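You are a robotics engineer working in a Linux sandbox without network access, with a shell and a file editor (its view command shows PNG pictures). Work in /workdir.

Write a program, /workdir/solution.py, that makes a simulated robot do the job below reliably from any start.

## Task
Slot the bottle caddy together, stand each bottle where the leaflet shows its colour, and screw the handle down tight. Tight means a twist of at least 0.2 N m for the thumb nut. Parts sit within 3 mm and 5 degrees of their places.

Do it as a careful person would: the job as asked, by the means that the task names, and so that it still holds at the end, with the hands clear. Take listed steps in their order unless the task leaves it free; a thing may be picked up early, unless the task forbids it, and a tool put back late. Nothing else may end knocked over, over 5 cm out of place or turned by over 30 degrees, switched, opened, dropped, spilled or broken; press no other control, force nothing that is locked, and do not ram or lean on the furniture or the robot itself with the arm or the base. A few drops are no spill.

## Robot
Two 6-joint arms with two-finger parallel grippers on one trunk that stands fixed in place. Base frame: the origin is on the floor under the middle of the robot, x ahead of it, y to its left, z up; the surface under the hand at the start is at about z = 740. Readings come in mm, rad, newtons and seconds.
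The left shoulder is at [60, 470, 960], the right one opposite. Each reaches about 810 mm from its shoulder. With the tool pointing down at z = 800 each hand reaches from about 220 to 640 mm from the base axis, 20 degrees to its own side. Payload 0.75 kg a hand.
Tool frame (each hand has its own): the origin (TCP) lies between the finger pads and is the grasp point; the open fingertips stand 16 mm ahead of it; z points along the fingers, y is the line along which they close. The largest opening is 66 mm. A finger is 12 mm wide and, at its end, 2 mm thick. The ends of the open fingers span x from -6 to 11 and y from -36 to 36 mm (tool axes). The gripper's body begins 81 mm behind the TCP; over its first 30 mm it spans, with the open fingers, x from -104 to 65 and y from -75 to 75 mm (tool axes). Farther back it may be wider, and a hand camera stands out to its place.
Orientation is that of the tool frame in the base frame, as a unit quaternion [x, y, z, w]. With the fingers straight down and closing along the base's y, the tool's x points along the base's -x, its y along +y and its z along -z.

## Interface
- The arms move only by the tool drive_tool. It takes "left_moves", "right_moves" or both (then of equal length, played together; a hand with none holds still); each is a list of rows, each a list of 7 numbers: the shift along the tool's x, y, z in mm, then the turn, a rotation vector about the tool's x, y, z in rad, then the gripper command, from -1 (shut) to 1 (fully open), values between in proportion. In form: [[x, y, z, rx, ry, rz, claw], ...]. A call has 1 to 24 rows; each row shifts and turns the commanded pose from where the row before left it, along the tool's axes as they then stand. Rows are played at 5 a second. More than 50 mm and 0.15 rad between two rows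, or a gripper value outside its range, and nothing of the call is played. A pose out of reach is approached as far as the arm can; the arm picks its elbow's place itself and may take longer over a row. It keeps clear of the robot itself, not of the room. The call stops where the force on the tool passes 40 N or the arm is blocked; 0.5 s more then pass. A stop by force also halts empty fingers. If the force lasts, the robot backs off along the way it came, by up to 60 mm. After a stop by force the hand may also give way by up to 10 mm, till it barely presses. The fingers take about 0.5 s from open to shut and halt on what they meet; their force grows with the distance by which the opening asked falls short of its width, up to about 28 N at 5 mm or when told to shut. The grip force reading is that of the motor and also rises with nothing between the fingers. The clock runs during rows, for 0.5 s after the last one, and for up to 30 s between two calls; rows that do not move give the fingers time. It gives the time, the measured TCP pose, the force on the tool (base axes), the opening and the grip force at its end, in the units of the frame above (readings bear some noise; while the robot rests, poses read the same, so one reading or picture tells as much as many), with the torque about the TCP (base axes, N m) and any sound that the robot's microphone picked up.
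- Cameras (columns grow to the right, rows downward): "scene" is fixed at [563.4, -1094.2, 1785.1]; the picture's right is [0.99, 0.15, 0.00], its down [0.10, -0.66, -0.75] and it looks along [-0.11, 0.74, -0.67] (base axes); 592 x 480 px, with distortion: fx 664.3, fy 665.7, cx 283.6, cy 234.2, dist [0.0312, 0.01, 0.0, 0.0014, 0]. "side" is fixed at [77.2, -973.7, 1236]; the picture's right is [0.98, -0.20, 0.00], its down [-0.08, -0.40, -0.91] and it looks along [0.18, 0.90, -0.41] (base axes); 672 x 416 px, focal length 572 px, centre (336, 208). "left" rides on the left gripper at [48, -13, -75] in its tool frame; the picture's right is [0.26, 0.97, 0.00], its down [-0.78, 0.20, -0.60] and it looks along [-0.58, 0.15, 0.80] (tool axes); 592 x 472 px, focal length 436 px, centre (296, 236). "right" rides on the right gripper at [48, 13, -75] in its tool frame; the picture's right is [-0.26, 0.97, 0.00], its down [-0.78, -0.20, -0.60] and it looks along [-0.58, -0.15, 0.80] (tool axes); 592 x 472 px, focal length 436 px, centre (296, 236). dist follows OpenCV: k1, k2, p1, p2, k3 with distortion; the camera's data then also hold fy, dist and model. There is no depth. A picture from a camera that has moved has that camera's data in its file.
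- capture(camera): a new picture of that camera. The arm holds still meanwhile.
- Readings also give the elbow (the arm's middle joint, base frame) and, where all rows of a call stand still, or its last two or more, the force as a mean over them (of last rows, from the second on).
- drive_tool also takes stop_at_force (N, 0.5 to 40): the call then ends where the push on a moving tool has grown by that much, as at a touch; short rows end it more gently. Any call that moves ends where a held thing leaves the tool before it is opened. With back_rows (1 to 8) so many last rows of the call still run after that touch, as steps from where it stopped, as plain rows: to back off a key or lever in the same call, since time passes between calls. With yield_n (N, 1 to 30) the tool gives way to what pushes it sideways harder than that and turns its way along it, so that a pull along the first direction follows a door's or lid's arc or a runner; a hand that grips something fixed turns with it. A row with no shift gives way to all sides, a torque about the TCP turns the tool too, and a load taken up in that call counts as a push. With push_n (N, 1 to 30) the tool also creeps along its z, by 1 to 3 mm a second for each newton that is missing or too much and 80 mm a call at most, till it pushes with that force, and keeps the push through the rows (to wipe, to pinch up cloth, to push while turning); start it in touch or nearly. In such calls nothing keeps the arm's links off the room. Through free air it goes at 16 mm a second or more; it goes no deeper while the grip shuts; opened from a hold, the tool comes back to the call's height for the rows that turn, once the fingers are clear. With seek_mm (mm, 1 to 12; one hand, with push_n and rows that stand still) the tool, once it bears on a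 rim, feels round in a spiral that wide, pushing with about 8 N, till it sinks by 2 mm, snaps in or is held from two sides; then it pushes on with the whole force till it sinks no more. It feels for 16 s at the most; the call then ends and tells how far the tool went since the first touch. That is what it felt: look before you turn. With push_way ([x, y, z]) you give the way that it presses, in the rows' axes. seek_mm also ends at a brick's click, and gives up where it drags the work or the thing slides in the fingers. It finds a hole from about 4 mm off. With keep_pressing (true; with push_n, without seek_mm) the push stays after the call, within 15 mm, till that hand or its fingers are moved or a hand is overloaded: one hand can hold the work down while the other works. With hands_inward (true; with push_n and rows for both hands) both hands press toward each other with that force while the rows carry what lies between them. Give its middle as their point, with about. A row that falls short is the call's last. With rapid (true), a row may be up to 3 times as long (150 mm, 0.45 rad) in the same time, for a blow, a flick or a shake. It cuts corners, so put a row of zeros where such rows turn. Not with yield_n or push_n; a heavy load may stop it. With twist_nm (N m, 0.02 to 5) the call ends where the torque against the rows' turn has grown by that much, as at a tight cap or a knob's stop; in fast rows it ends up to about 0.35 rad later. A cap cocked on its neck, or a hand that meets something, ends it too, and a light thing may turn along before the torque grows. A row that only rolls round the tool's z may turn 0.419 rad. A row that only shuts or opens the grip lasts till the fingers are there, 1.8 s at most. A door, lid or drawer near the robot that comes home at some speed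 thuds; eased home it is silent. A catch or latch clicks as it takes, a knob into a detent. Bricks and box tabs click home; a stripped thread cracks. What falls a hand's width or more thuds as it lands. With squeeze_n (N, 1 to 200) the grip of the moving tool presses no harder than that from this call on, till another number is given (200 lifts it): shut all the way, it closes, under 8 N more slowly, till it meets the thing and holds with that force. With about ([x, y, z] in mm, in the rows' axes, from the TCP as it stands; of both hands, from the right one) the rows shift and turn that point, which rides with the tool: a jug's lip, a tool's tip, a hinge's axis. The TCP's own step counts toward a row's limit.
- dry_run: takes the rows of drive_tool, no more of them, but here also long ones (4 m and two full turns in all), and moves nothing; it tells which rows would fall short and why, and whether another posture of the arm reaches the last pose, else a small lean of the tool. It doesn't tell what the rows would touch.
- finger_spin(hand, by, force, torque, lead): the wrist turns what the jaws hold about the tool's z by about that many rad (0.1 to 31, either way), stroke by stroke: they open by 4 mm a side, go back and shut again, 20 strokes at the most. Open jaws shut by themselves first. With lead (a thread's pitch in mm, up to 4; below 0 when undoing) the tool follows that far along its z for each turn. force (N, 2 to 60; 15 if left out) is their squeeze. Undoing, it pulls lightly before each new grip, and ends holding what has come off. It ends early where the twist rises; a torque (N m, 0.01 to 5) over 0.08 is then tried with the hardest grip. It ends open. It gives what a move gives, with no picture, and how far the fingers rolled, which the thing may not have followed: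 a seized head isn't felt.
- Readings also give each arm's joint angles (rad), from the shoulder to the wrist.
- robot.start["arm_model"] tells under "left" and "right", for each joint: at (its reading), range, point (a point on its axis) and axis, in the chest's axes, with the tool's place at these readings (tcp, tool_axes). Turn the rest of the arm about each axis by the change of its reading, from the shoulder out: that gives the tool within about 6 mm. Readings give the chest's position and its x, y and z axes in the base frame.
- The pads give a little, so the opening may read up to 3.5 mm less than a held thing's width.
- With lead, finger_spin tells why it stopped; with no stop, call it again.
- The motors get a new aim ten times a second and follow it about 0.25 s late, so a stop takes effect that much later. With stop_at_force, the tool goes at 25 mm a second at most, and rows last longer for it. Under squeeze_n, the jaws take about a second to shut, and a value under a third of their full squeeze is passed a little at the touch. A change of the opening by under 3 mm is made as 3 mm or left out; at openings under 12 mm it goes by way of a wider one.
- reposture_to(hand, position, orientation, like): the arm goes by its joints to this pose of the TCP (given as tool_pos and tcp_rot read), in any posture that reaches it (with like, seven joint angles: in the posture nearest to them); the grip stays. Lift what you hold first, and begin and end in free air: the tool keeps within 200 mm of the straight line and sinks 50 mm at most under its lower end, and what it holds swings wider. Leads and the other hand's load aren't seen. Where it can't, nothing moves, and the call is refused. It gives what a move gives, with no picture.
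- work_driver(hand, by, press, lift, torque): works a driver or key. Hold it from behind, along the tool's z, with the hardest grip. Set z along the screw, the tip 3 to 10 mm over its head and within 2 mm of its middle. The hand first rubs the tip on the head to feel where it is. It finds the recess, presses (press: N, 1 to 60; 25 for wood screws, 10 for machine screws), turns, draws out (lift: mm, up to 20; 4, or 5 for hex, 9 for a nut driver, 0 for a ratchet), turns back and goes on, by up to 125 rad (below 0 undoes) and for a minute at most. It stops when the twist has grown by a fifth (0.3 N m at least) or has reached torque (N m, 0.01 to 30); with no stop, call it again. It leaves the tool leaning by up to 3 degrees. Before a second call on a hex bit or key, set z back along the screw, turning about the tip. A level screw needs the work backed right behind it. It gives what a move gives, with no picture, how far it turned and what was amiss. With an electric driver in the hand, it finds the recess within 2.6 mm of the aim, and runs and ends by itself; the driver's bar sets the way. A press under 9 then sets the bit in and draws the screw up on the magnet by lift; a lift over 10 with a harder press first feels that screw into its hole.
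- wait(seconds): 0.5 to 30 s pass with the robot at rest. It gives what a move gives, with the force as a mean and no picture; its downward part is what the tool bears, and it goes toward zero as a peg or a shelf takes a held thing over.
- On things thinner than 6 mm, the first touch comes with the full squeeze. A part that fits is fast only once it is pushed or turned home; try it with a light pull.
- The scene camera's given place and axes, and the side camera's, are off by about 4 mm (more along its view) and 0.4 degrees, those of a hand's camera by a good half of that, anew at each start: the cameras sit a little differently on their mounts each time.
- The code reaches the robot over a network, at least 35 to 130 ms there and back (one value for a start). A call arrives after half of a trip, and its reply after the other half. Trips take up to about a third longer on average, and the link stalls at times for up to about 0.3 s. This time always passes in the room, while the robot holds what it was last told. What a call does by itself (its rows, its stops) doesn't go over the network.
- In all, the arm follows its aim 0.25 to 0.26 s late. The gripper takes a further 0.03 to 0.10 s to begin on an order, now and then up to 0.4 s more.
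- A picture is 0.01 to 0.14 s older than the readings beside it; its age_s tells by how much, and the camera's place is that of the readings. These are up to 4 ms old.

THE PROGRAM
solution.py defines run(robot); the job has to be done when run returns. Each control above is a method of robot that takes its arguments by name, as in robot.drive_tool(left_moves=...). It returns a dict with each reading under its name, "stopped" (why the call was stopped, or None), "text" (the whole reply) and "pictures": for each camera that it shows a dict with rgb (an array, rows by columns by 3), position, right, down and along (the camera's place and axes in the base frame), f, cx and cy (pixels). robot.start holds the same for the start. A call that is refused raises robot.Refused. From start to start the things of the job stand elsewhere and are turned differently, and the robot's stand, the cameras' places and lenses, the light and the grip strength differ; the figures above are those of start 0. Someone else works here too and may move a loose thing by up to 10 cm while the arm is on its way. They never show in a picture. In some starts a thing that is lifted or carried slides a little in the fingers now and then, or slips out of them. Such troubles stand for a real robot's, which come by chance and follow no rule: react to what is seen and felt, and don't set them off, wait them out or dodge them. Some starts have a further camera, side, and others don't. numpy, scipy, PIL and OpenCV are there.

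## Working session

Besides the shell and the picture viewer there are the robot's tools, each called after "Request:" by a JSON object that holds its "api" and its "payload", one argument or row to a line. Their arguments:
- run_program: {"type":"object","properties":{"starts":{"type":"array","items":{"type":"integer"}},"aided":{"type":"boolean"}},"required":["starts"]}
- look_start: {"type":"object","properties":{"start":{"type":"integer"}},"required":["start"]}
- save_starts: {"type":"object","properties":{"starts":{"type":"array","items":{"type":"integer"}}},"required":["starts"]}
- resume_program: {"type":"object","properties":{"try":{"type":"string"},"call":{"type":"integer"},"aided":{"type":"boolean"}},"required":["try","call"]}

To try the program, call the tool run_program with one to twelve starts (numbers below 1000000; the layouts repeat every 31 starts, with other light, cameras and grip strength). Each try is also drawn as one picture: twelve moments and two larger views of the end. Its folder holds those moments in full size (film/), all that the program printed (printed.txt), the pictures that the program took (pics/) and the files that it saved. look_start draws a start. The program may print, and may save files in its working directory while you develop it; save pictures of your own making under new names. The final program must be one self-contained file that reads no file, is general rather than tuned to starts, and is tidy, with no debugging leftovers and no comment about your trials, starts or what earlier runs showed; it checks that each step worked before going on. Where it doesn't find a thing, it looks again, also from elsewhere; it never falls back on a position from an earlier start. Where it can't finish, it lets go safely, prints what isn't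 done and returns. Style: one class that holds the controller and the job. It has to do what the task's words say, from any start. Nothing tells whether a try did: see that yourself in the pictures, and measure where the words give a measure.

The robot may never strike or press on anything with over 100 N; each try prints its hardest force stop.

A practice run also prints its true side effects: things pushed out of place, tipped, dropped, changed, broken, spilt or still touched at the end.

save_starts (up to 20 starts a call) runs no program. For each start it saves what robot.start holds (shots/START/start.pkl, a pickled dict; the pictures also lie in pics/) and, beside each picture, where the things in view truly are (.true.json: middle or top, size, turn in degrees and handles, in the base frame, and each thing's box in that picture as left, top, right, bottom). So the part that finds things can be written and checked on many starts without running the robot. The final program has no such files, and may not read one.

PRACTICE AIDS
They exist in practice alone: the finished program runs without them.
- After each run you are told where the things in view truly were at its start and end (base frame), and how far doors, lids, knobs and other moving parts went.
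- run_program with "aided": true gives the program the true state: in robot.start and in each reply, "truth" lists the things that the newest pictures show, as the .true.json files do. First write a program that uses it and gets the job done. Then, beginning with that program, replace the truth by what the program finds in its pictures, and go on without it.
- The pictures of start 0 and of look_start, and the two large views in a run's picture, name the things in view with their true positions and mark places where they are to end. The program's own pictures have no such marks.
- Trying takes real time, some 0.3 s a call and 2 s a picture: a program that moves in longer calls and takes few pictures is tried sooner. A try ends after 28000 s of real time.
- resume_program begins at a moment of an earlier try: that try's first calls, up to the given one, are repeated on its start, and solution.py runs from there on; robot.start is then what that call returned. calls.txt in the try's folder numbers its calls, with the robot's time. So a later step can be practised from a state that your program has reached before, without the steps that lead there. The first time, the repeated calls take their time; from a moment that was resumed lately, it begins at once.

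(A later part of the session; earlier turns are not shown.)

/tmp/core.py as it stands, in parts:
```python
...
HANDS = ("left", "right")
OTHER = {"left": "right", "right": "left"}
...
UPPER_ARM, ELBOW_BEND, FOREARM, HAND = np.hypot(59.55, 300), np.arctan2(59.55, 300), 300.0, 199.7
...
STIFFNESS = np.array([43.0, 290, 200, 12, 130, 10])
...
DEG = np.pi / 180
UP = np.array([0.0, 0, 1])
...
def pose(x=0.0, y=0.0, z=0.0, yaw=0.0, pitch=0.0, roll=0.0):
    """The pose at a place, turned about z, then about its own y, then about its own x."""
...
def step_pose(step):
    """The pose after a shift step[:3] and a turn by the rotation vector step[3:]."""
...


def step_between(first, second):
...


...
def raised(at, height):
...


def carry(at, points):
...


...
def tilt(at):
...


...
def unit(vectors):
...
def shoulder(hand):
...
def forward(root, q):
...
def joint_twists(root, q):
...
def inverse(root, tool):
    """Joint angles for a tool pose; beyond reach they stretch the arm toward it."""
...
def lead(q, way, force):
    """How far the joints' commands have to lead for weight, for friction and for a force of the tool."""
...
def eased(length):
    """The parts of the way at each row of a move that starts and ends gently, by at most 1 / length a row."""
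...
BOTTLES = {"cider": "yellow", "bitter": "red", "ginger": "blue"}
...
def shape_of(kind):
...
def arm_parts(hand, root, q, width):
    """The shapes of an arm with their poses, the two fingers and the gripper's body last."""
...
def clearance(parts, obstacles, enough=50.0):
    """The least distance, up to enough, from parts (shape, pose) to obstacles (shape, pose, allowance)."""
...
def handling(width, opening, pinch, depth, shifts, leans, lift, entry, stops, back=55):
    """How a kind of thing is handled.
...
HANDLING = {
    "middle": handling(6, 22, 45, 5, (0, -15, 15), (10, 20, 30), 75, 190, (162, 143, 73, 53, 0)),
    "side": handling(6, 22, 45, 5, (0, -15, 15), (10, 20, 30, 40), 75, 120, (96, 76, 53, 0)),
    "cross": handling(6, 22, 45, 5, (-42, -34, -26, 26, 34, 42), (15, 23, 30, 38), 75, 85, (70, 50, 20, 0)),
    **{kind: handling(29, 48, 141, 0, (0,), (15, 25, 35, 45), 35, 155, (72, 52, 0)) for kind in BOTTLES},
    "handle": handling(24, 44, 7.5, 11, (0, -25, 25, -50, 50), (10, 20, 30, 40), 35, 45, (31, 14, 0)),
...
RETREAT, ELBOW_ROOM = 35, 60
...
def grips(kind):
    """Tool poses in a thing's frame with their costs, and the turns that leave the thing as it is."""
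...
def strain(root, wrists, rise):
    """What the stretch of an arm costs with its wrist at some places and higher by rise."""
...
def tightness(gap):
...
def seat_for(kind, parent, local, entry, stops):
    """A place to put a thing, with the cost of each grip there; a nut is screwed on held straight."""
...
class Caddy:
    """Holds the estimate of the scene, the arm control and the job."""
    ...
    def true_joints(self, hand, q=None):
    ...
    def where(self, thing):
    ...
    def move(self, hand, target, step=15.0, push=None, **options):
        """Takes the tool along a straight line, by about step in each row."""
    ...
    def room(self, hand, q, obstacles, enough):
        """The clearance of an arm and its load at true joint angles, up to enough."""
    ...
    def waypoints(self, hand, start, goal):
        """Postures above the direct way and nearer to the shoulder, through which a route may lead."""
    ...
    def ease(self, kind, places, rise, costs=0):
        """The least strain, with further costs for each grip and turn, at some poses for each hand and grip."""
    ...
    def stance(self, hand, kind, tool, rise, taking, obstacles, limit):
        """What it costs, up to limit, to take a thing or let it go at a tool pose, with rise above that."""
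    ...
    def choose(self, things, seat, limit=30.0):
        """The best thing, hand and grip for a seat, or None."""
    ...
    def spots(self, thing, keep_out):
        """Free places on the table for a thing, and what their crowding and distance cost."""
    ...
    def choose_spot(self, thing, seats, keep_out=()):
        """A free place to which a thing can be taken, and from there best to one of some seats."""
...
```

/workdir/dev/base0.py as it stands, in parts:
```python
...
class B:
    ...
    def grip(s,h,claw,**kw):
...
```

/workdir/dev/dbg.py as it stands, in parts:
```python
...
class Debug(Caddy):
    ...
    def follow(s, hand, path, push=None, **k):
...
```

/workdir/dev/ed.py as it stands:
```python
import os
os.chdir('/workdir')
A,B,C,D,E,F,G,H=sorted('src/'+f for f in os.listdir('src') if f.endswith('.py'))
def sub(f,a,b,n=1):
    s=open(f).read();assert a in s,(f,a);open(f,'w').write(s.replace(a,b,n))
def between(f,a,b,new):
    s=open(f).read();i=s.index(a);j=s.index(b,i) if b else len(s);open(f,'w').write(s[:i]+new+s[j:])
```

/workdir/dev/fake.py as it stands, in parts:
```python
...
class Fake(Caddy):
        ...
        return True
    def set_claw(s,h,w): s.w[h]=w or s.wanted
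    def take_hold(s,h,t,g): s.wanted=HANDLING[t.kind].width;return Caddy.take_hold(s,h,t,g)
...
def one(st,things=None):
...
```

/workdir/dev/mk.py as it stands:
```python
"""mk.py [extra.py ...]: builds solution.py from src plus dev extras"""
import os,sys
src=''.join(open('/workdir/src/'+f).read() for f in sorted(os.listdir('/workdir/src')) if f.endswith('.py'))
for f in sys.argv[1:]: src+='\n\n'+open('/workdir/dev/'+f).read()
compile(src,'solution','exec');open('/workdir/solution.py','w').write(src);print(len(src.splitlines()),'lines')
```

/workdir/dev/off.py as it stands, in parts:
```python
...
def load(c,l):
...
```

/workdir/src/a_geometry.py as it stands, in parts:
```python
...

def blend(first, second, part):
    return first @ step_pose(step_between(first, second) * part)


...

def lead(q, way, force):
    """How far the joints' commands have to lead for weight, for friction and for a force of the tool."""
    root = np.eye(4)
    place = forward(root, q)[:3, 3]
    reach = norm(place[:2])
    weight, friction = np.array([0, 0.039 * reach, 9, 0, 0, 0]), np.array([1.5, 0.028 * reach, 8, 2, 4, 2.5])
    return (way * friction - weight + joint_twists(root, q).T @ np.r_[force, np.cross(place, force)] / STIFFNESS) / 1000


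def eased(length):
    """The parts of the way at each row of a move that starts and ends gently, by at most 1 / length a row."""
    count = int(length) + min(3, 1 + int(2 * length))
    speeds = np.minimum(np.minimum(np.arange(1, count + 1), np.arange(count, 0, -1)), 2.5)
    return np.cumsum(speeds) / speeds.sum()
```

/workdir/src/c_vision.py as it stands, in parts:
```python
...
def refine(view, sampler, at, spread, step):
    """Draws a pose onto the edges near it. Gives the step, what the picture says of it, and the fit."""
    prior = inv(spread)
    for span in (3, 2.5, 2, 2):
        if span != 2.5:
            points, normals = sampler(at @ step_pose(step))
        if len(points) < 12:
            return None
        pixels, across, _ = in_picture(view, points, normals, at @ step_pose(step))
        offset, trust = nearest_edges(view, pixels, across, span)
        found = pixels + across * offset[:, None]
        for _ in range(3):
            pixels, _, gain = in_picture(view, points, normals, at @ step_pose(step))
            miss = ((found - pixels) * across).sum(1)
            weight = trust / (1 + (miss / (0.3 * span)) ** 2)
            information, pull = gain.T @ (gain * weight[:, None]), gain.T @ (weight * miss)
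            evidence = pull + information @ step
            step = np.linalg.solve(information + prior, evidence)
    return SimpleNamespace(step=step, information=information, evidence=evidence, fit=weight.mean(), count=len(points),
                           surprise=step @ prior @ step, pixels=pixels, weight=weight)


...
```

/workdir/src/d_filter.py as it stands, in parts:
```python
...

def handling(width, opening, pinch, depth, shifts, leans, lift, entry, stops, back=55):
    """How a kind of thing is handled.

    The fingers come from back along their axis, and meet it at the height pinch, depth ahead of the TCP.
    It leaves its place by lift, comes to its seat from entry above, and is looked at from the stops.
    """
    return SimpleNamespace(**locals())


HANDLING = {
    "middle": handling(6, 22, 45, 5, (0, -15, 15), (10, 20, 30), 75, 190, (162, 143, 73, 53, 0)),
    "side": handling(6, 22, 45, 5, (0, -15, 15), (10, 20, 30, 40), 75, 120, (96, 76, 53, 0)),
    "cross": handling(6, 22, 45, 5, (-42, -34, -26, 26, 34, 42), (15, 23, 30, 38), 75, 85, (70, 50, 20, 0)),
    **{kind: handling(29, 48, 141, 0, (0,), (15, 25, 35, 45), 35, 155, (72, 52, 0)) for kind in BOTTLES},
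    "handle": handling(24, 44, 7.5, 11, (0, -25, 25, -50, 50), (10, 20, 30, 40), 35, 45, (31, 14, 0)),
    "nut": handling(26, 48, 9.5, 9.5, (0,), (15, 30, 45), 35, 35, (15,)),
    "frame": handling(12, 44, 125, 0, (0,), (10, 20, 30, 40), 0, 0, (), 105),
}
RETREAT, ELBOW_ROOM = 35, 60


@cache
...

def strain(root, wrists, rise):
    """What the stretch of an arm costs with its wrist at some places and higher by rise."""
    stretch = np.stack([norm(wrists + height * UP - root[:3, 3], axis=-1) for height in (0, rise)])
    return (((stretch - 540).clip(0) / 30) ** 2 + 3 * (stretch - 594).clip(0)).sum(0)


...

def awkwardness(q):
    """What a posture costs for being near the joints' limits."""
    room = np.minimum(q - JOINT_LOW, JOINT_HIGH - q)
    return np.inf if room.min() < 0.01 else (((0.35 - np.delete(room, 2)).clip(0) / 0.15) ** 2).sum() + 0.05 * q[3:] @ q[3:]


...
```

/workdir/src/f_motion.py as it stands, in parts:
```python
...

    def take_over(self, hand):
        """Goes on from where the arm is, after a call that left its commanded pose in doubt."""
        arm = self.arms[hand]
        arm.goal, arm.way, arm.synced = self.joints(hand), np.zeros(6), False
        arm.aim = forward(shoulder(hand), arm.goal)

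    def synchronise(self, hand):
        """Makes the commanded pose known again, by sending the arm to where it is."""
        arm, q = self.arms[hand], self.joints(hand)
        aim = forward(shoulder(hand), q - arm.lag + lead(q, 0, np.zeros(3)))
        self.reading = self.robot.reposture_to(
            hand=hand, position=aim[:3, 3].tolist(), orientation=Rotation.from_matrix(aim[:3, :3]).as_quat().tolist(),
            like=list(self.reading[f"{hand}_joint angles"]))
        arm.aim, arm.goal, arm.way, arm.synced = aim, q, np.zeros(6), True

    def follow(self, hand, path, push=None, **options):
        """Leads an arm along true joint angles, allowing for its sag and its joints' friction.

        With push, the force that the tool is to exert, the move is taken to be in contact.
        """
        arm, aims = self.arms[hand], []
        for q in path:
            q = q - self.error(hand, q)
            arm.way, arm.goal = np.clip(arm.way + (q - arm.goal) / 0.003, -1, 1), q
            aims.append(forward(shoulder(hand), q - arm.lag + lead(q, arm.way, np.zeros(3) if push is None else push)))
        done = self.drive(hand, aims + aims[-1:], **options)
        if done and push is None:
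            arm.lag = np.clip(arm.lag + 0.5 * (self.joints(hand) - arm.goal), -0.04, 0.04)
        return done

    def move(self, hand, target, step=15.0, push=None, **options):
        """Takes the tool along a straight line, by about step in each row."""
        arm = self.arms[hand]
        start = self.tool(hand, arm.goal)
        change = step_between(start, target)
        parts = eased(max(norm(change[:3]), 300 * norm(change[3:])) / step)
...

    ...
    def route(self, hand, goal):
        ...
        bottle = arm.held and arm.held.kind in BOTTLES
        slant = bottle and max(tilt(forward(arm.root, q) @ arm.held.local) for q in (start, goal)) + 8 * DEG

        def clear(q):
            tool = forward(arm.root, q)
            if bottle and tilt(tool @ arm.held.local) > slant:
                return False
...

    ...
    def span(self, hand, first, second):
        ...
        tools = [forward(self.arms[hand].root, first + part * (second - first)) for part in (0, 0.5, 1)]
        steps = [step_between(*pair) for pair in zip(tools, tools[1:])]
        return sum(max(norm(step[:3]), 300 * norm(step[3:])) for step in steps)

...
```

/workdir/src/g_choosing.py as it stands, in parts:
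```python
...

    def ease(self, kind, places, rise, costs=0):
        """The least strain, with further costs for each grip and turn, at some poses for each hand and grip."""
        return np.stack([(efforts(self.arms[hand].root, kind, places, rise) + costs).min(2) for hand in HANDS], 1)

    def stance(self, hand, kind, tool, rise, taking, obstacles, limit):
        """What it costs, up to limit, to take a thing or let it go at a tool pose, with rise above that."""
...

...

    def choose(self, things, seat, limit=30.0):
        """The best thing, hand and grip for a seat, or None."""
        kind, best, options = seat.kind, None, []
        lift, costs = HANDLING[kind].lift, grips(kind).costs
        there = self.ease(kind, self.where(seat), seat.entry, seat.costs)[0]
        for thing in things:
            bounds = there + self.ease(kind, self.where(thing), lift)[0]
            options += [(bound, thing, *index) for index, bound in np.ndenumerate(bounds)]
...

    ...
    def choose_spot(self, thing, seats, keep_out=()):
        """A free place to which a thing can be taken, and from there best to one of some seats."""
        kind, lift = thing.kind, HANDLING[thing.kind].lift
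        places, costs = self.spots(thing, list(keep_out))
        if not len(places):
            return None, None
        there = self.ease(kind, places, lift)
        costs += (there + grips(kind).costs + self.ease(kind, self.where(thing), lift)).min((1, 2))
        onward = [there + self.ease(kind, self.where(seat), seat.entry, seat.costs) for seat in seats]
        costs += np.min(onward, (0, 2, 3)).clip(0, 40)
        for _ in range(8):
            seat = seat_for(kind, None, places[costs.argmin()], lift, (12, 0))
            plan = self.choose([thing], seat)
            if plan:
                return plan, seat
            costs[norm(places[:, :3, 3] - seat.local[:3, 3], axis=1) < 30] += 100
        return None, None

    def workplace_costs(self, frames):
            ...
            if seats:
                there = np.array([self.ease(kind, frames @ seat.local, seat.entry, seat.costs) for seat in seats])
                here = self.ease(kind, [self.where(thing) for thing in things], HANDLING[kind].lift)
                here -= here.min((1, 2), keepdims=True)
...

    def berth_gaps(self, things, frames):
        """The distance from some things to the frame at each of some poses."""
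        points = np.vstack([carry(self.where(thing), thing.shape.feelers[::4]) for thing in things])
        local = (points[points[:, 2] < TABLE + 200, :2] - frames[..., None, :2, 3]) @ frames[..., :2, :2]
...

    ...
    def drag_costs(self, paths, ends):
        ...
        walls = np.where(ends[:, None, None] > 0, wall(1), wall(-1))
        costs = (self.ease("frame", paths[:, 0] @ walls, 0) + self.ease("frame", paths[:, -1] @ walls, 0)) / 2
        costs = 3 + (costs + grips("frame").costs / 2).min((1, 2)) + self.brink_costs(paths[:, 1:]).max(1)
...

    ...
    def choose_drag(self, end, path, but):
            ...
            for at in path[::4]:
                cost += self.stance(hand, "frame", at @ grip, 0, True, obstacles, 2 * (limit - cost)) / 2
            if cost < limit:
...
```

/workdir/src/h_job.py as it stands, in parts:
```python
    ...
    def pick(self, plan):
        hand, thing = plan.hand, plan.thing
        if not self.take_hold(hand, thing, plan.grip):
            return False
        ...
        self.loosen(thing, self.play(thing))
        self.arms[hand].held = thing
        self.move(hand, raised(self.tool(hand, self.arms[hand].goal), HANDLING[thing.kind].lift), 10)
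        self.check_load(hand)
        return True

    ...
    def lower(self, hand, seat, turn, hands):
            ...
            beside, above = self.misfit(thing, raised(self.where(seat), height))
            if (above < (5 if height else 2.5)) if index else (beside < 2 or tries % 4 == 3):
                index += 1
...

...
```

View /workdir/view/a.png

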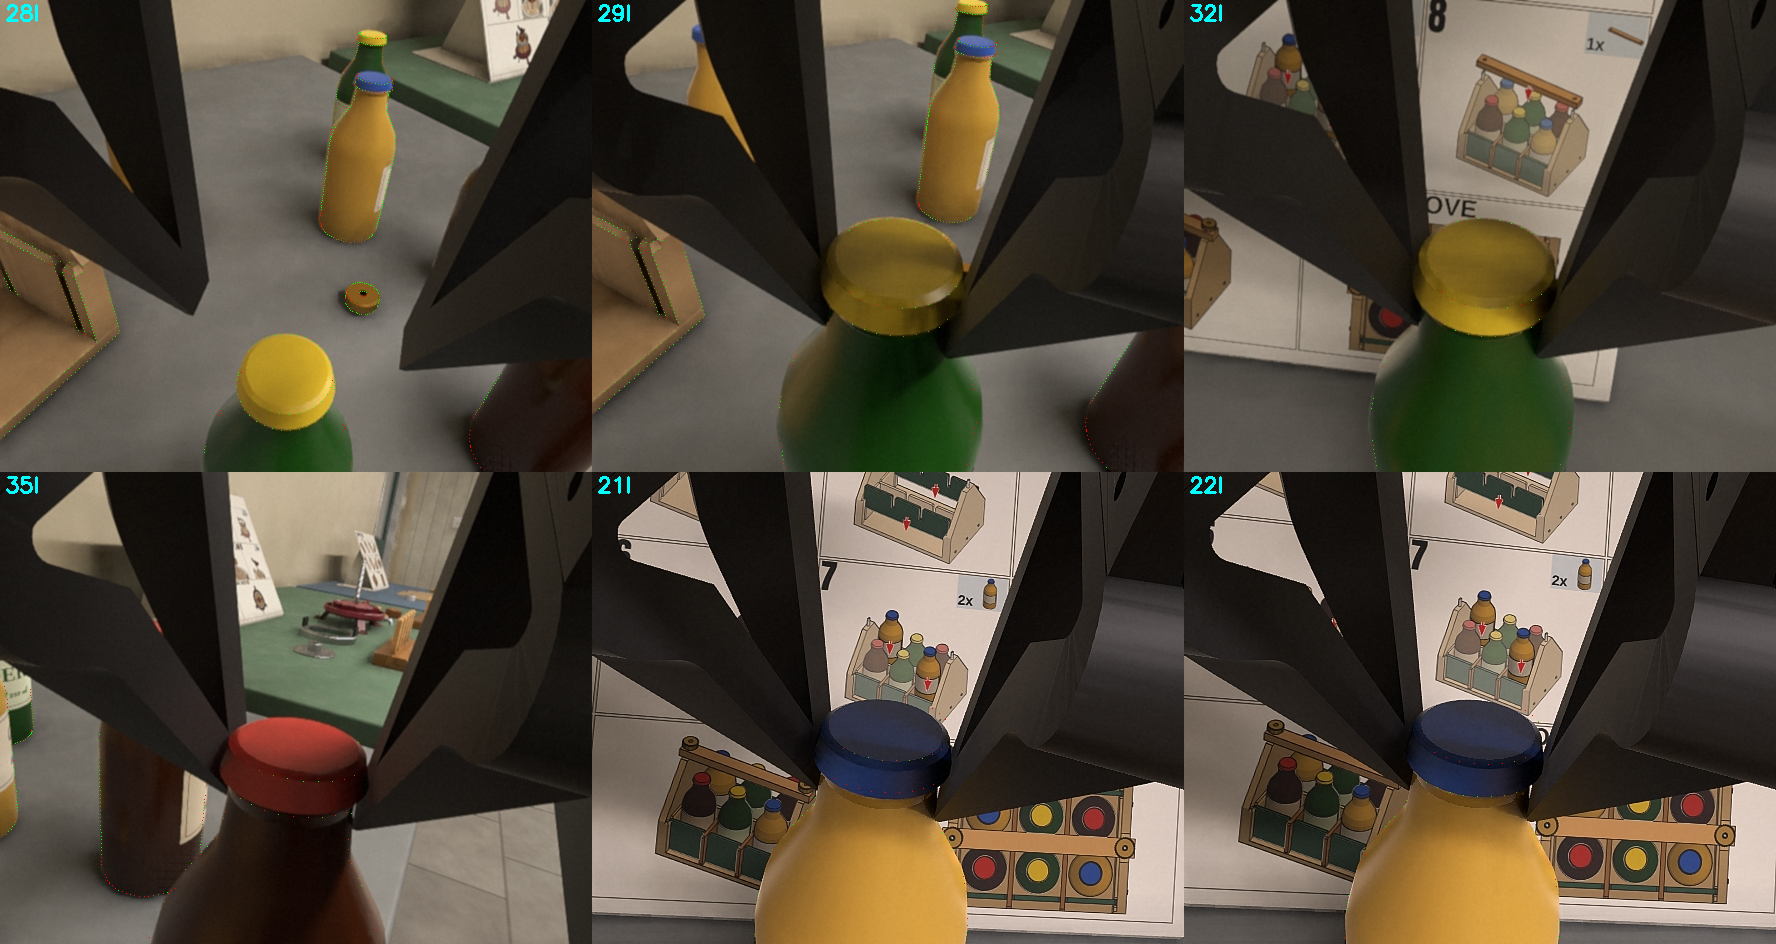

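```bash
cd /workdir/dev; cat > /tmp/e.py <<'EOF'
from ed import *
between(A,'def lead(','def eased','''def lead(q, way, force=np.zeros(3), load=0.0):
    """How far the joints' commands have to lead for weight, a load's weight, friction and a force of the tool."""
    root = np.eye(4)
    place = forward(root, q)[:3, 3]
    reach, burden = norm(place[:2]), 1 + 0.095 * load
    weight = np.array([0, 0.039 * reach, 9, 0, 0, 0]) * burden
    friction = np.array([1.5, 0.028 * reach * burden, 8, 2, 4, 2.5])
    return (way * friction - weight + joint_twists(root, q).T @ np.r_[force, np.cross(place, force)] / STIFFNESS) / 1000


def outreach(root, at):
    return norm(at[..., :2, 3] - root[:2, 3], axis=-1)


''')
sub(C,'''            miss = ((found - pixels) * across).sum(1)
            weight = trust / (1 + (miss / (0.3 * span)) ** 2)
''','''            miss, gain = ((found - pixels) * across).sum(1) / blur, gain / blur[:, None]
            weight = trust / (1 + (miss / (0.3 * span)) ** 2)
''')
sub(C,'''        found = pixels + across * offset[:, None]
''','''        found = pixels + across * offset[:, None]
        blur = np.hypot(1, 0.25 * view.focal / carry(at @ step_pose(step), points)[:, 2])
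''')
sub(D,"def handling(width, opening, pinch, depth, shifts, leans, lift, entry, stops, back=55):","def handling(width, opening, weight, pinch, depth, shifts, leans, lift, entry, stops, back=55):")
sub(D,'handling(6, 22, 45','handling(6, 22, 0.5, 45',3)
sub(D,'handling(29, 48, 141','handling(29, 48, 3.7, 141')
sub(D,'handling(24, 44, 7.5','handling(24, 44, 0.5, 7.5')
sub(D,'handling(26, 48, 9.5','handling(26, 48, 0.4, 9.5')
sub(D,'handling(12, 44, 125','handling(12, 44, 0, 125')
sub(D,'RETREAT, ELBOW_ROOM = 35, 60','RETREAT, ELBOW_ROOM = 35, 60\n# The shoulder can\'t raise a full bottle much farther out than this.\nLOADED_REACH = 610')
sub(D,'''def awkwardness''','''def lifting(root, kind, tool):
    """The tool poses by which a thing leaves its place; a far bottle is first drawn in, just above the table."""
    excess, lift = outreach(root, tool) - LOADED_REACH, HANDLING[kind].lift
    if kind not in BOTTLES or excess < 10:
        return [raised(tool, lift / 2), raised(tool, lift)]
    inward = excess * unit((root - tool)[:2, 3])
    return [*(pose(*part * inward, 14) @ tool for part in (0.1, 0.4, 0.7, 1)), pose(*inward, lift) @ tool]


def awkwardness''')
sub(F,"lead(q, 0, np.zeros(3))","lead(q, 0, load=self.load(hand))")
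sub(F,"            aims.append(forward(shoulder(hand), q - arm.lag + lead(q, arm.way, np.zeros(3) if push is None else push)))",
"            ahead = lead(q, arm.way, np.zeros(3) if push is None else push, self.load(hand))\n            aims.append(forward(shoulder(hand), q - arm.lag + ahead))")
sub(F,"    def take_over(",'''    def load(self, hand):
        return HANDLING[self.arms[hand].held.kind].weight if self.arms[hand].held else 0.0

    def take_over(''')
sub(F,'''        slant = bottle and max(tilt(forward(arm.root, q) @ arm.held.local) for q in (start, goal)) + 8 * DEG
''','''        slant = bottle and max(tilt(forward(arm.root, q) @ arm.held.local) for q in (start, goal)) + 12 * DEG
        far = max(LOADED_REACH, *(outreach(arm.root, forward(arm.root, q)) for q in (start, goal))) + 5
''')
sub(F,"if bottle and tilt(tool @ arm.held.local) > slant:","if bottle and (tilt(tool @ arm.held.local) > slant or outreach(arm.root, tool) > far):")
between(G,'    def stance(','    def choose(','''    def stance(self, hand, kind, tool, leaving, free, obstacles, limit):
        """What it costs, up to limit, to be at a tool pose, at one with the fingers free, and at some with the thing."""
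        how, root = HANDLING[kind], self.arms[hand].root
        stages = [(tool, how.opening), (free, how.opening), *((at, how.width) for at in leaving)]
        postures = [inverse(root, at) for at, _ in stages]
        wrists = np.array([tool, stages[-1][0]]) @ [0, 0, -HAND, 1]
        cost, gap = strain(root, wrists[:, :3]).sum() + max(map(awkwardness, postures)), 25
        for q, (_, width) in zip(postures, stages):
            if cost + tightness(gap) < limit:
                gap = clearance(arm_parts(hand, root, q, width)[1:], obstacles, gap)
        return cost + tightness(gap)

    def best_turn(self, hand, thing, grip, seat, limit):
        """The cost, if under limit, and the turn of the best way to take a thing or to put it in a seat."""
        at, root, kind = self.where(seat or thing), self.arms[hand].root, thing.kind
        best, turns, obstacles = None, grips(kind).turns, self.obstacles([thing])
        extra = overload(root, kind, at, seat is not None)
        if not seat and extra:
            extra += tightness(clearance([(thing.shape, place) for place in lifting(root, kind, at)[1:]], obstacles, 25))
        tools = at @ turns @ grip
        strains = 2 * strain(root, (tools @ [0, 0, -HAND, 1])[:, :3])
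        for index in np.argsort(strains):
            if extra + strains[index] / 2 < limit:
                tool = tools[index]
                if seat:
                    leaving, free = [raised(tool, seat.entry / 2), raised(tool, seat.entry)], raised(tool, RETREAT)
                else:
                    leaving, free = lifting(root, kind, tool), tool @ pose(z=-HANDLING[kind].back)
                cost = extra + self.stance(hand, kind, tool, leaving, free, obstacles, limit - extra)
                if cost < limit:
                    best, limit = turns[index], cost - 0.1
        return (np.inf, None) if best is None else (limit + 0.1, best)

''')
between(D,'def strain(','def lifting','''def strain(root, wrists):
    """What the stretch of an arm costs with its wrist at some places."""
    stretch = norm(wrists - root[:3, 3], axis=-1)
    return ((stretch - 540).clip(0) / 30) ** 2 + 3 * (stretch - 594).clip(0)


def overload(root, kind, places, setting):
    """What it costs to take a bottle from some far poses, or to set it down there."""
    excess = (outreach(root, places) - LOADED_REACH).clip(0) * (kind in BOTTLES)
    return (excess / 12) ** 2 if setting else excess / 30


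def efforts(root, kind, places, rise, setting):
    """The strain of holding a thing at each of some poses and higher by rise, with each grip and in each turn."""
    wrists, places = grips(kind).turns @ grips(kind).tools[:, None] @ [0, 0, -HAND, 1], np.reshape(places, (-1, 4, 4))
    wrists = np.einsum("nij,gtj->ngti", places[:, :3], wrists, optimize=True)
    return strain(root, wrists) + strain(root, wrists + rise * UP) + overload(root, kind, places, setting)[:, None, None]


''')
sub(G,'''    def ease(self, kind, places, rise, costs=0):
        """The least strain, with further costs for each grip and turn, at some poses for each hand and grip."""
        return np.stack([(efforts(self.arms[hand].root, kind, places, rise) + costs).min(2) for hand in HANDS], 1)
''','''    def ease(self, kind, places, seat=None):
        """The least cost, for each hand and grip, of taking a thing from some poses or of seating it there."""
        rise, costs = (seat.entry, seat.costs) if seat else (HANDLING[kind].lift, 0)
        return np.stack([(efforts(self.arms[hand].root, kind, places, rise, seat is not None) + costs).min(2)
                         for hand in HANDS], 1)
''')
sub(G,"        lift, costs = HANDLING[kind].lift, grips(kind).costs\n        there = self.ease(kind, self.where(seat), seat.entry, seat.costs)[0]","        costs, there = grips(kind).costs, self.ease(kind, self.where(seat), seat)[0]")
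sub(G,"self.ease(kind, self.where(thing), lift)[0]","self.ease(kind, self.where(thing))[0]")
sub(G,'''        there = self.ease(kind, places, lift)
        costs += (there + grips(kind).costs + self.ease(kind, self.where(thing), lift)).min((1, 2))
        onward = [there + self.ease(kind, self.where(seat), seat.entry, seat.costs) for seat in seats]
''','''        spot = seat_for(kind, None, None, HANDLING[kind].lift, (12, 0))
        costs += (self.ease(kind, places, spot) + self.ease(kind, self.where(thing))).min((1, 2))
        onward = [self.ease(kind, places) + self.ease(kind, self.where(seat), seat) for seat in seats]
''')
sub(G,"        kind, lift = thing.kind, HANDLING[thing.kind].lift\n        places, costs = self.spots(thing, list(keep_out))","        kind, (places, costs) = thing.kind, self.spots(thing, list(keep_out))")
sub(G,'''            seat = seat_for(kind, None, places[costs.argmin()], lift, (12, 0))
            plan = self.choose([thing], seat)
            if plan:
                return plan, seat
            costs[norm(places[:, :3, 3] - seat.local[:3, 3], axis=1) < 30] += 100''','''            spot.local = places[costs.argmin()]
            plan = self.choose([thing], spot)
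            if plan:
                return plan, spot
            costs[norm(places[:, :3, 3] - spot.local[:3, 3], axis=1) < 30] += 100''')
sub(G,"frames @ seat.local, seat.entry, seat.costs)","frames @ seat.local, seat)")
sub(G,"for thing in things], HANDLING[kind].lift)","for thing in things])")
sub(G,'paths[:, 0] @ walls, 0) + self.ease("frame", paths[:, -1] @ walls, 0))','paths[:, 0] @ walls) + self.ease("frame", paths[:, -1] @ walls))')
sub(G,'''                cost += self.stance(hand, "frame", at @ grip, 0, True, obstacles, 2 * (limit - cost)) / 2''','''                free = at @ grip @ pose(z=-HANDLING["frame"].back)
                cost += self.stance(hand, "frame", at @ grip, [], free, obstacles, 2 * (limit - cost)) / 2''')
sub(H,"        self.move(hand, raised(self.tool(hand, self.arms[hand].goal), HANDLING[thing.kind].lift), 10)\n","        self.move(hand, lifting(arm.root, thing.kind, self.tool(hand, arm.goal)), 10)\n")
sub(H,"        hand, thing = plan.hand, plan.thing\n","        hand, arm, thing = plan.hand, self.arms[plan.hand], plan.thing\n")
sub(H,"        self.arms[hand].held = thing\n","        arm.held = thing\n")
between(F,'    def move(','    def set_claw','''    def move(self, hand, targets, step=15.0, push=None, **options):
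        """Takes the tool along straight lines to a pose or through several, by about step in each row."""
        arm = self.arms[hand]
        poses = [self.tool(hand, arm.goal), *np.reshape(targets, (-1, 4, 4))]
        marks = np.cumsum([0, *(stride(*pair) + 1e-6 for pair in zip(poses, poses[1:]))])
        parts = np.interp(eased(marks[-1] / step) * marks[-1], marks, range(len(poses))).clip(0, len(poses) - 1.000001)
        path = [blend(*poses[int(part):int(part) + 2], part % 1) for part in parts]
        return self.follow(hand, [inverse(arm.root, tool) for tool in path], push, **options)

''')
sub(F,'''        steps = [step_between(*pair) for pair in zip(tools, tools[1:])]
        return sum(max(norm(step[:3]), 300 * norm(step[3:])) for step in steps)''','''        return stride(*tools[:2]) + stride(*tools[1:])''')
sub(A,'def blend(','''def stride(first, second):
    step = step_between(first, second)
    return max(norm(step[:3]), 300 * norm(step[3:]))


def blend(''')
sub(H,"if (above < (5 if height else 2.5)) if index","if (above < (5 if height else 2.5 if seat.parent else 8)) if index")
EOF
PYTHONPATH=. python /tmp/e.py; python fake.py "[2,4]"; python mk.py dbg.py
```

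```text
2 23s (479,170,121) P bitL35:5 P cidL15:1 DL(387,123,80) DL(334,41,104) midL0:5 sidL10:5 sidL10:1 croL30:12 croL30:7 cidL15:1 cidR25:2 bitL25:3 bitR35:4 ginR45:22 ginR45:12  FAIL the right arm finds no clear way @fill/deliver/travel
4 10s (441,127,79) P  FAIL can't move the ginger aside @make_workplace/park/park
1819 lines
```

```bash
cd /workdir/dev; cat > /tmp/e.py <<'EOF'
from ed import *
between(G,'    def choose_spot(','    def workplace_costs','''    def choose_spot(self, thing, seats, keep_out=()):
        """A free place to which a thing can be taken, and from there best to one of some seats."""
        kind, (places, costs) = thing.kind, self.spots(thing, list(keep_out))
        taking = np.array([[self.best_turn(hand, thing, grip, None, 25)[0] for grip in grips(kind).tools] for hand in HANDS])
        spot = seat_for(kind, None, None, HANDLING[kind].lift, (12, 0))
        if len(places) and taking.min() < np.inf:
            onward = [self.ease(kind, places) + self.ease(kind, self.where(seat), seat) for seat in seats]
            costs += (self.ease(kind, places, spot) + taking).min((1, 2)) + np.min(onward, (0, 2, 3)).clip(0, 40)
            for _ in range(12):
                spot.local = places[costs.argmin()]
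                plan = self.choose([thing], spot)
                if plan:
                    return plan, spot
                costs[norm(places[:, :3, 3] - spot.local[:3, 3], axis=1) < 30] += 100
        return None, None

''')
EOF
PYTHONPATH=. python /tmp/e.py; cat > t4.py <<'EOF'
from fake import *
def travel(s,h,target):
    try: Caddy.travel(s,h,target)
    except RuntimeError:
        a=s.arms[h];st=s.true_joints(h,a.goal);g=inverse(a.root,target)
        obs=[(shape_of("table"), np.eye(4),0), *s.obstacles(),*((shape, at, 18) for shape, at in s.parts(OTHER[h]))]
        for q in [st,g]+s.waypoints(h,st,g): T=forward(a.root,q);print(q,T[:3,3].round(),round(outreach(a.root,T)),round(s.room(h,q,obs,30)),a.held and round(tilt(T@a.held.local)/DEG))
        raise
Fake.travel=travel
for s in eval(sys.argv[1]): one(s)
EOF
python t4.py [2,4]
```

```text
[0.59 0.56 1.46 0.71 0.51 2.16] [531. -82. 914.] 610 30 0
[ 1.32  0.34  1.36 -0.79  1.31 -1.65] [ 315.  -34. 1045.] 506 10 0
[0.59 0.56 1.46 0.71 0.51 2.16] [531. -82. 914.] 610 30 0
[0.58 0.44 1.66 0.83 0.45 2.02] [ 500. -107.  914.] 570 30 0
[0.56 0.28 1.93 1.03 0.4  1.79] [ 453. -146.  914.] 510 21 0
[0.52 0.04 2.27 1.27 0.38 1.5 ] [ 384. -203.  914.] 420 25 0
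[0.59 0.5  1.39 0.59 0.6  2.3 ] [531. -82. 959.] 610 30 0
[0.58 0.37 1.6  0.67 0.54 2.2 ] [ 500. -107.  959.] 570 30 0
[0.56 0.2  1.87 0.79 0.48 2.05] [ 453. -146.  959.] 510 30 0
[ 0.52 -0.06  2.21  0.94  0.46  1.86] [ 384. -203.  959.] 420 30 0
[0.59 0.45 1.28 0.49 0.74 2.43] [ 531.  -82. 1014.] 610 30 0
[0.58 0.31 1.5  0.54 0.67 2.36] [ 500. -107. 1014.] 570 30 0
[0.56 0.12 1.77 0.61 0.61 2.26] [ 453. -146. 1014.] 510 30 0
[ 0.52 -0.15  2.1   0.69  0.59  2.15] [ 384. -203. 1014.] 420 30 0
[0.59 0.44 1.07 0.4  0.94 2.56] [ 531.  -82. 1084.] 610 30 0
[0.58 0.28 1.31 0.43 0.87 2.51] [ 500. -107. 1084.] 570 30 0
[0.56 0.08 1.59 0.48 0.81 2.44] [ 453. -146. 1084.] 510 30 0
[ 0.52 -0.21  1.92  0.52  0.79  2.37] [ 384. -203. 1084.] 420 30 0
[0.59 0.57 0.53 0.33 1.32 2.72] [ 531.  -82. 1174.] 610 30 0
[0.58 0.33 0.93 0.35 1.17 2.65] [ 500. -107. 1174.] 570 30 0
[0.56 0.09 1.27 0.38 1.09 2.6 ] [ 453. -146. 1174.] 510 30 0
[ 0.52 -0.21  1.62  0.42  1.06  2.54] [ 384. -203. 1174.] 420 30 0
[0.79 0.54 1.41 0.28 1.93 0.37] [ 270. -183.  936.] 355 30 0
[0.79 0.49 1.34 0.29 2.05 0.41] [ 270. -183.  981.] 355 30 0
[ 1.32  0.34  1.36 -0.79  1.31 -1.65] [ 315.  -34. 1045.] 506 10 0
[ 1.34  0.21  1.55 -0.8   1.29 -1.59] [ 295.  -68. 1045.] 466 16 0
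[ 1.39  0.02  1.79 -0.81  1.28 -1.51] [ 265. -120. 1045.] 406 30 0
[ 1.5  -0.24  2.08 -0.81  1.35 -1.42] [ 219. -198. 1045.] 316 30 0
[ 1.32  0.33  1.22 -0.77  1.42 -1.76] [ 315.  -34. 1090.] 506 27 0
[ 1.34  0.19  1.42 -0.78  1.39 -1.69] [ 295.  -68. 1090.] 466 30 0
[ 1.39 -0.    1.67 -0.79  1.39 -1.62] [ 265. -120. 1090.] 406 30 0
[ 1.5  -0.27  1.96 -0.79  1.45 -1.53] [ 219. -198. 1090.] 316 30 0
[ 1.32  0.36  0.99 -0.76  1.56 -1.9 ] [ 315.  -34. 1145.] 506 30 0
[ 1.34  0.2   1.22 -0.76  1.53 -1.83] [ 295.  -68. 1145.] 466 30 0
[ 1.39 -0.    1.49 -0.77  1.52 -1.75] [ 265. -120. 1145.] 406 30 0
[ 1.5  -0.28  1.77 -0.78  1.58 -1.66] [ 219. -198. 1145.] 316 30 0
[ 1.34  0.29  0.85 -0.78  1.73 -2.02] [ 295.  -68. 1215.] 466 30 0
[ 1.39  0.05  1.18 -0.78  1.7  -1.93] [ 265. -120. 1215.] 406 30 0
[ 1.5  -0.23  1.5  -0.8   1.75 -1.83] [ 219. -198. 1215.] 316 30 0
[ 1.5  -0.07  0.99 -0.88  1.98 -2.1 ] [ 219. -198. 1305.] 316 30 0
2 24s (479,170,121) P bitL35:5 P cidL15:1 DL(387,123,80) DL(334,41,104) midL0:5 sidL10:5 sidL10:1 croL30:12 croL30:7 cidL15:1 cidR25:2 bitL25:3 bitR35:4 ginR45:22 ginR45:12  FAIL the right arm finds no clear way @fill/deliver/travel/travel
4 21s (441,127,79) P ginR15:1 P ginL25:2 P nutL15:1 DL(370,19,114) DR(328,-0,94) midL20:6 sidL10:6 sidL10:2 croL30:12 croL30:7 cidR25:1 cidR35:10 bitR15:1 bitR25:3 ginL15:3 ginR15:3 hanL10:2 nutR0:3 nutL0:2  ok
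```

```bash
cd /workdir/dev; python mk.py dbg.py; cat > lg.sh <<'EOF'
# lg.sh run [from-call [lines]]
awk -v f=${2:-0} '{n=substr($1,2)+0} n>=f' /workdir/runs/$1*/log.txt | sed 's/ \+/ /g; s/drive_ //; s/\[ /[/g' | cut -c1-${W:-230} | head -${3:-200}
EOF
```

```text
1818 lines
```

Request:
{"api": "run_program", "payload": {
  "starts": [2,4],
  "aided": true
}}

```text
start 2: the program ran to its end; ended at 913 s after 579 calls; force stops 0; side effects: none; picture: runs/018_start2/film.png
truly, at the start (base frame, mm): caddy frame middle [479.0, 170.0, 834.0], turned -59.0 degrees; side board middle [286.0, 471.0, 779.0], turned -81.0 degrees; side board middle [323.0, 477.0, 779.0], turned -81.0 degrees; middle board middle [361.0, 483.0, 779.0], turned -81.0 degrees; cross board middle [398.0, 489.0, 779.0], turned -81.0 degrees; cross board middle [436.0, 495.0, 779.0], turned -81.0 degrees; bitter stubby bottle middle [277.0, -155.0, 812.0], turned -8.0 degrees; bitter stubby bottle middle [395.0, -239.0, 812.0], turned -18.0 degrees; cider stubby bottle middle [607.0, -273.0, 812.0], turned -109.0 degrees; cider stubby bottle middle [310.0, -7.0, 812.0], turned 5.0 degrees; ginger stubby bottle middle [505.0, -194.0, 812.0], turned 7.0 degrees; ginger stubby bottle middle [590.0, -32.0, 812.0], turned 40.0 degrees; handle bar middle [503.0, 506.0, 747.0], turned -92.0 degrees; thumb nut middle [234.0, 403.0, 747.0], turned 140.0 degrees; thumb nut middle [415.0, -143.0, 747.0], turned -121.0 degrees; board stand middle [361.0, 483.0, 751.0], turned -81.0 degrees
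truly, at the end (base frame, mm): caddy frame middle [321.0, 45.0, 834.0], turned -88.0 degrees; side board middle [254.0, 42.0, 783.0], turned -88.0 degrees; side board middle [390.0, 48.0, 783.0], turned -88.0 degrees; middle board middle [322.0, 45.0, 783.0], turned -88.0 degrees; cross board middle [320.0, 79.0, 783.0], turned 2.0 degrees; cross board middle [323.0, 10.0, 783.0], turned 3.0 degrees; bitter stubby bottle middle [561.0, 413.0, 812.0], turned 97.0 degrees; bitter stubby bottle middle [395.0, -239.0, 812.0], turned -18.0 degrees; cider stubby bottle middle [285.0, 42.0, 824.0], turned -60.0 degrees; cider stubby bottle middle [356.0, 45.0, 824.0], turned 98.0 degrees; ginger stubby bottle middle [505.0, -194.0, 812.0], turned 7.0 degrees; ginger stubby bottle middle [590.0, -32.0, 812.0], turned 40.0 degrees; handle bar middle [503.0, 506.0, 747.0], turned -92.0 degrees; thumb nut middle [234.0, 403.0, 747.0], turned 140.0 degrees; thumb nut middle [415.0, -143.0, 747.0], turned -121.0 degrees
work:1727 RuntimeError('the cider is not in its place')
calls 579 looks 274 cpu 150

start 4: the program ran to its end; ended at 376 s after 221 calls; force stops 0; side effects: none; picture: runs/018_start4/film.png
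truly, at the start (base frame, mm): caddy frame middle [441.0, 127.0, 834.0], turned -101.0 degrees; side board middle [227.0, 393.0, 779.0], turned -104.0 degrees; side board middle [264.0, 384.0, 779.0], turned -104.0 degrees; middle board middle [301.0, 374.0, 779.0], turned -104.0 degrees; cross board middle [338.0, 365.0, 779.0], turned -104.0 degrees; cross board middle [375.0, 356.0, 779.0], turned -104.0 degrees; bitter stubby bottle middle [367.0, -205.0, 812.0], turned 100.0 degrees; bitter stubby bottle middle [478.0, -244.0, 812.0], turned -34.0 degrees; cider stubby bottle middle [549.0, -341.0, 812.0], turned 87.0 degrees; cider stubby bottle middle [642.0, -108.0, 812.0], turned -162.0 degrees; ginger stubby bottle middle [495.0, -94.0, 812.0], turned 154.0 degrees; ginger stubby bottle middle [320.0, -96.0, 812.0], turned 140.0 degrees; handle bar middle [460.0, 425.0, 747.0], turned 103.0 degrees; thumb nut middle [236.0, 83.0, 747.0], turned 137.0 degrees; thumb nut middle [306.0, -211.0, 747.0], turned -15.0 degrees; board stand middle [301.0, 374.0, 751.0], turned -104.0 degrees
truly, at the end (base frame, mm): caddy frame middle [328.0, 6.0, 834.0], turned -76.0 degrees; side board middle [227.0, 393.0, 779.0], turned -104.0 degrees; side board middle [393.0, 22.0, 783.0], turned -76.0 degrees; middle board middle [327.0, 7.0, 783.0], turned -76.0 degrees; cross board middle [337.0, 365.0, 779.0], turned -104.0 degrees; cross board middle [374.0, 356.0, 779.0], turned -104.0 degrees; bitter stubby bottle middle [367.0, -205.0, 812.0], turned 100.0 degrees; bitter stubby bottle middle [478.0, -244.0, 812.0], turned -34.0 degrees; cider stubby bottle middle [549.0, -341.0, 812.0], turned 87.0 degrees; cider stubby bottle middle [642.0, -108.0, 812.0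], turned -162.0 degrees; ginger stubby bottle middle [587.0, -215.0, 812.0], turned 153.0 degrees; ginger stubby bottle middle [557.0, 347.0, 812.0], turned -160.0 degrees; handle bar middle [460.0, 425.0, 747.0], turned 103.0 degrees; thumb nut middle [518.0, 506.0, 747.0], turned -179.0 degrees; thumb nut middle [306.0, -211.0, 747.0], turned -15.0 degrees; board stand middle [300.0, 374.0, 751.0], turned -104.0 degrees
work:1727 RuntimeError('the side is not in its place')
calls 221 looks 74 cpu 51
```

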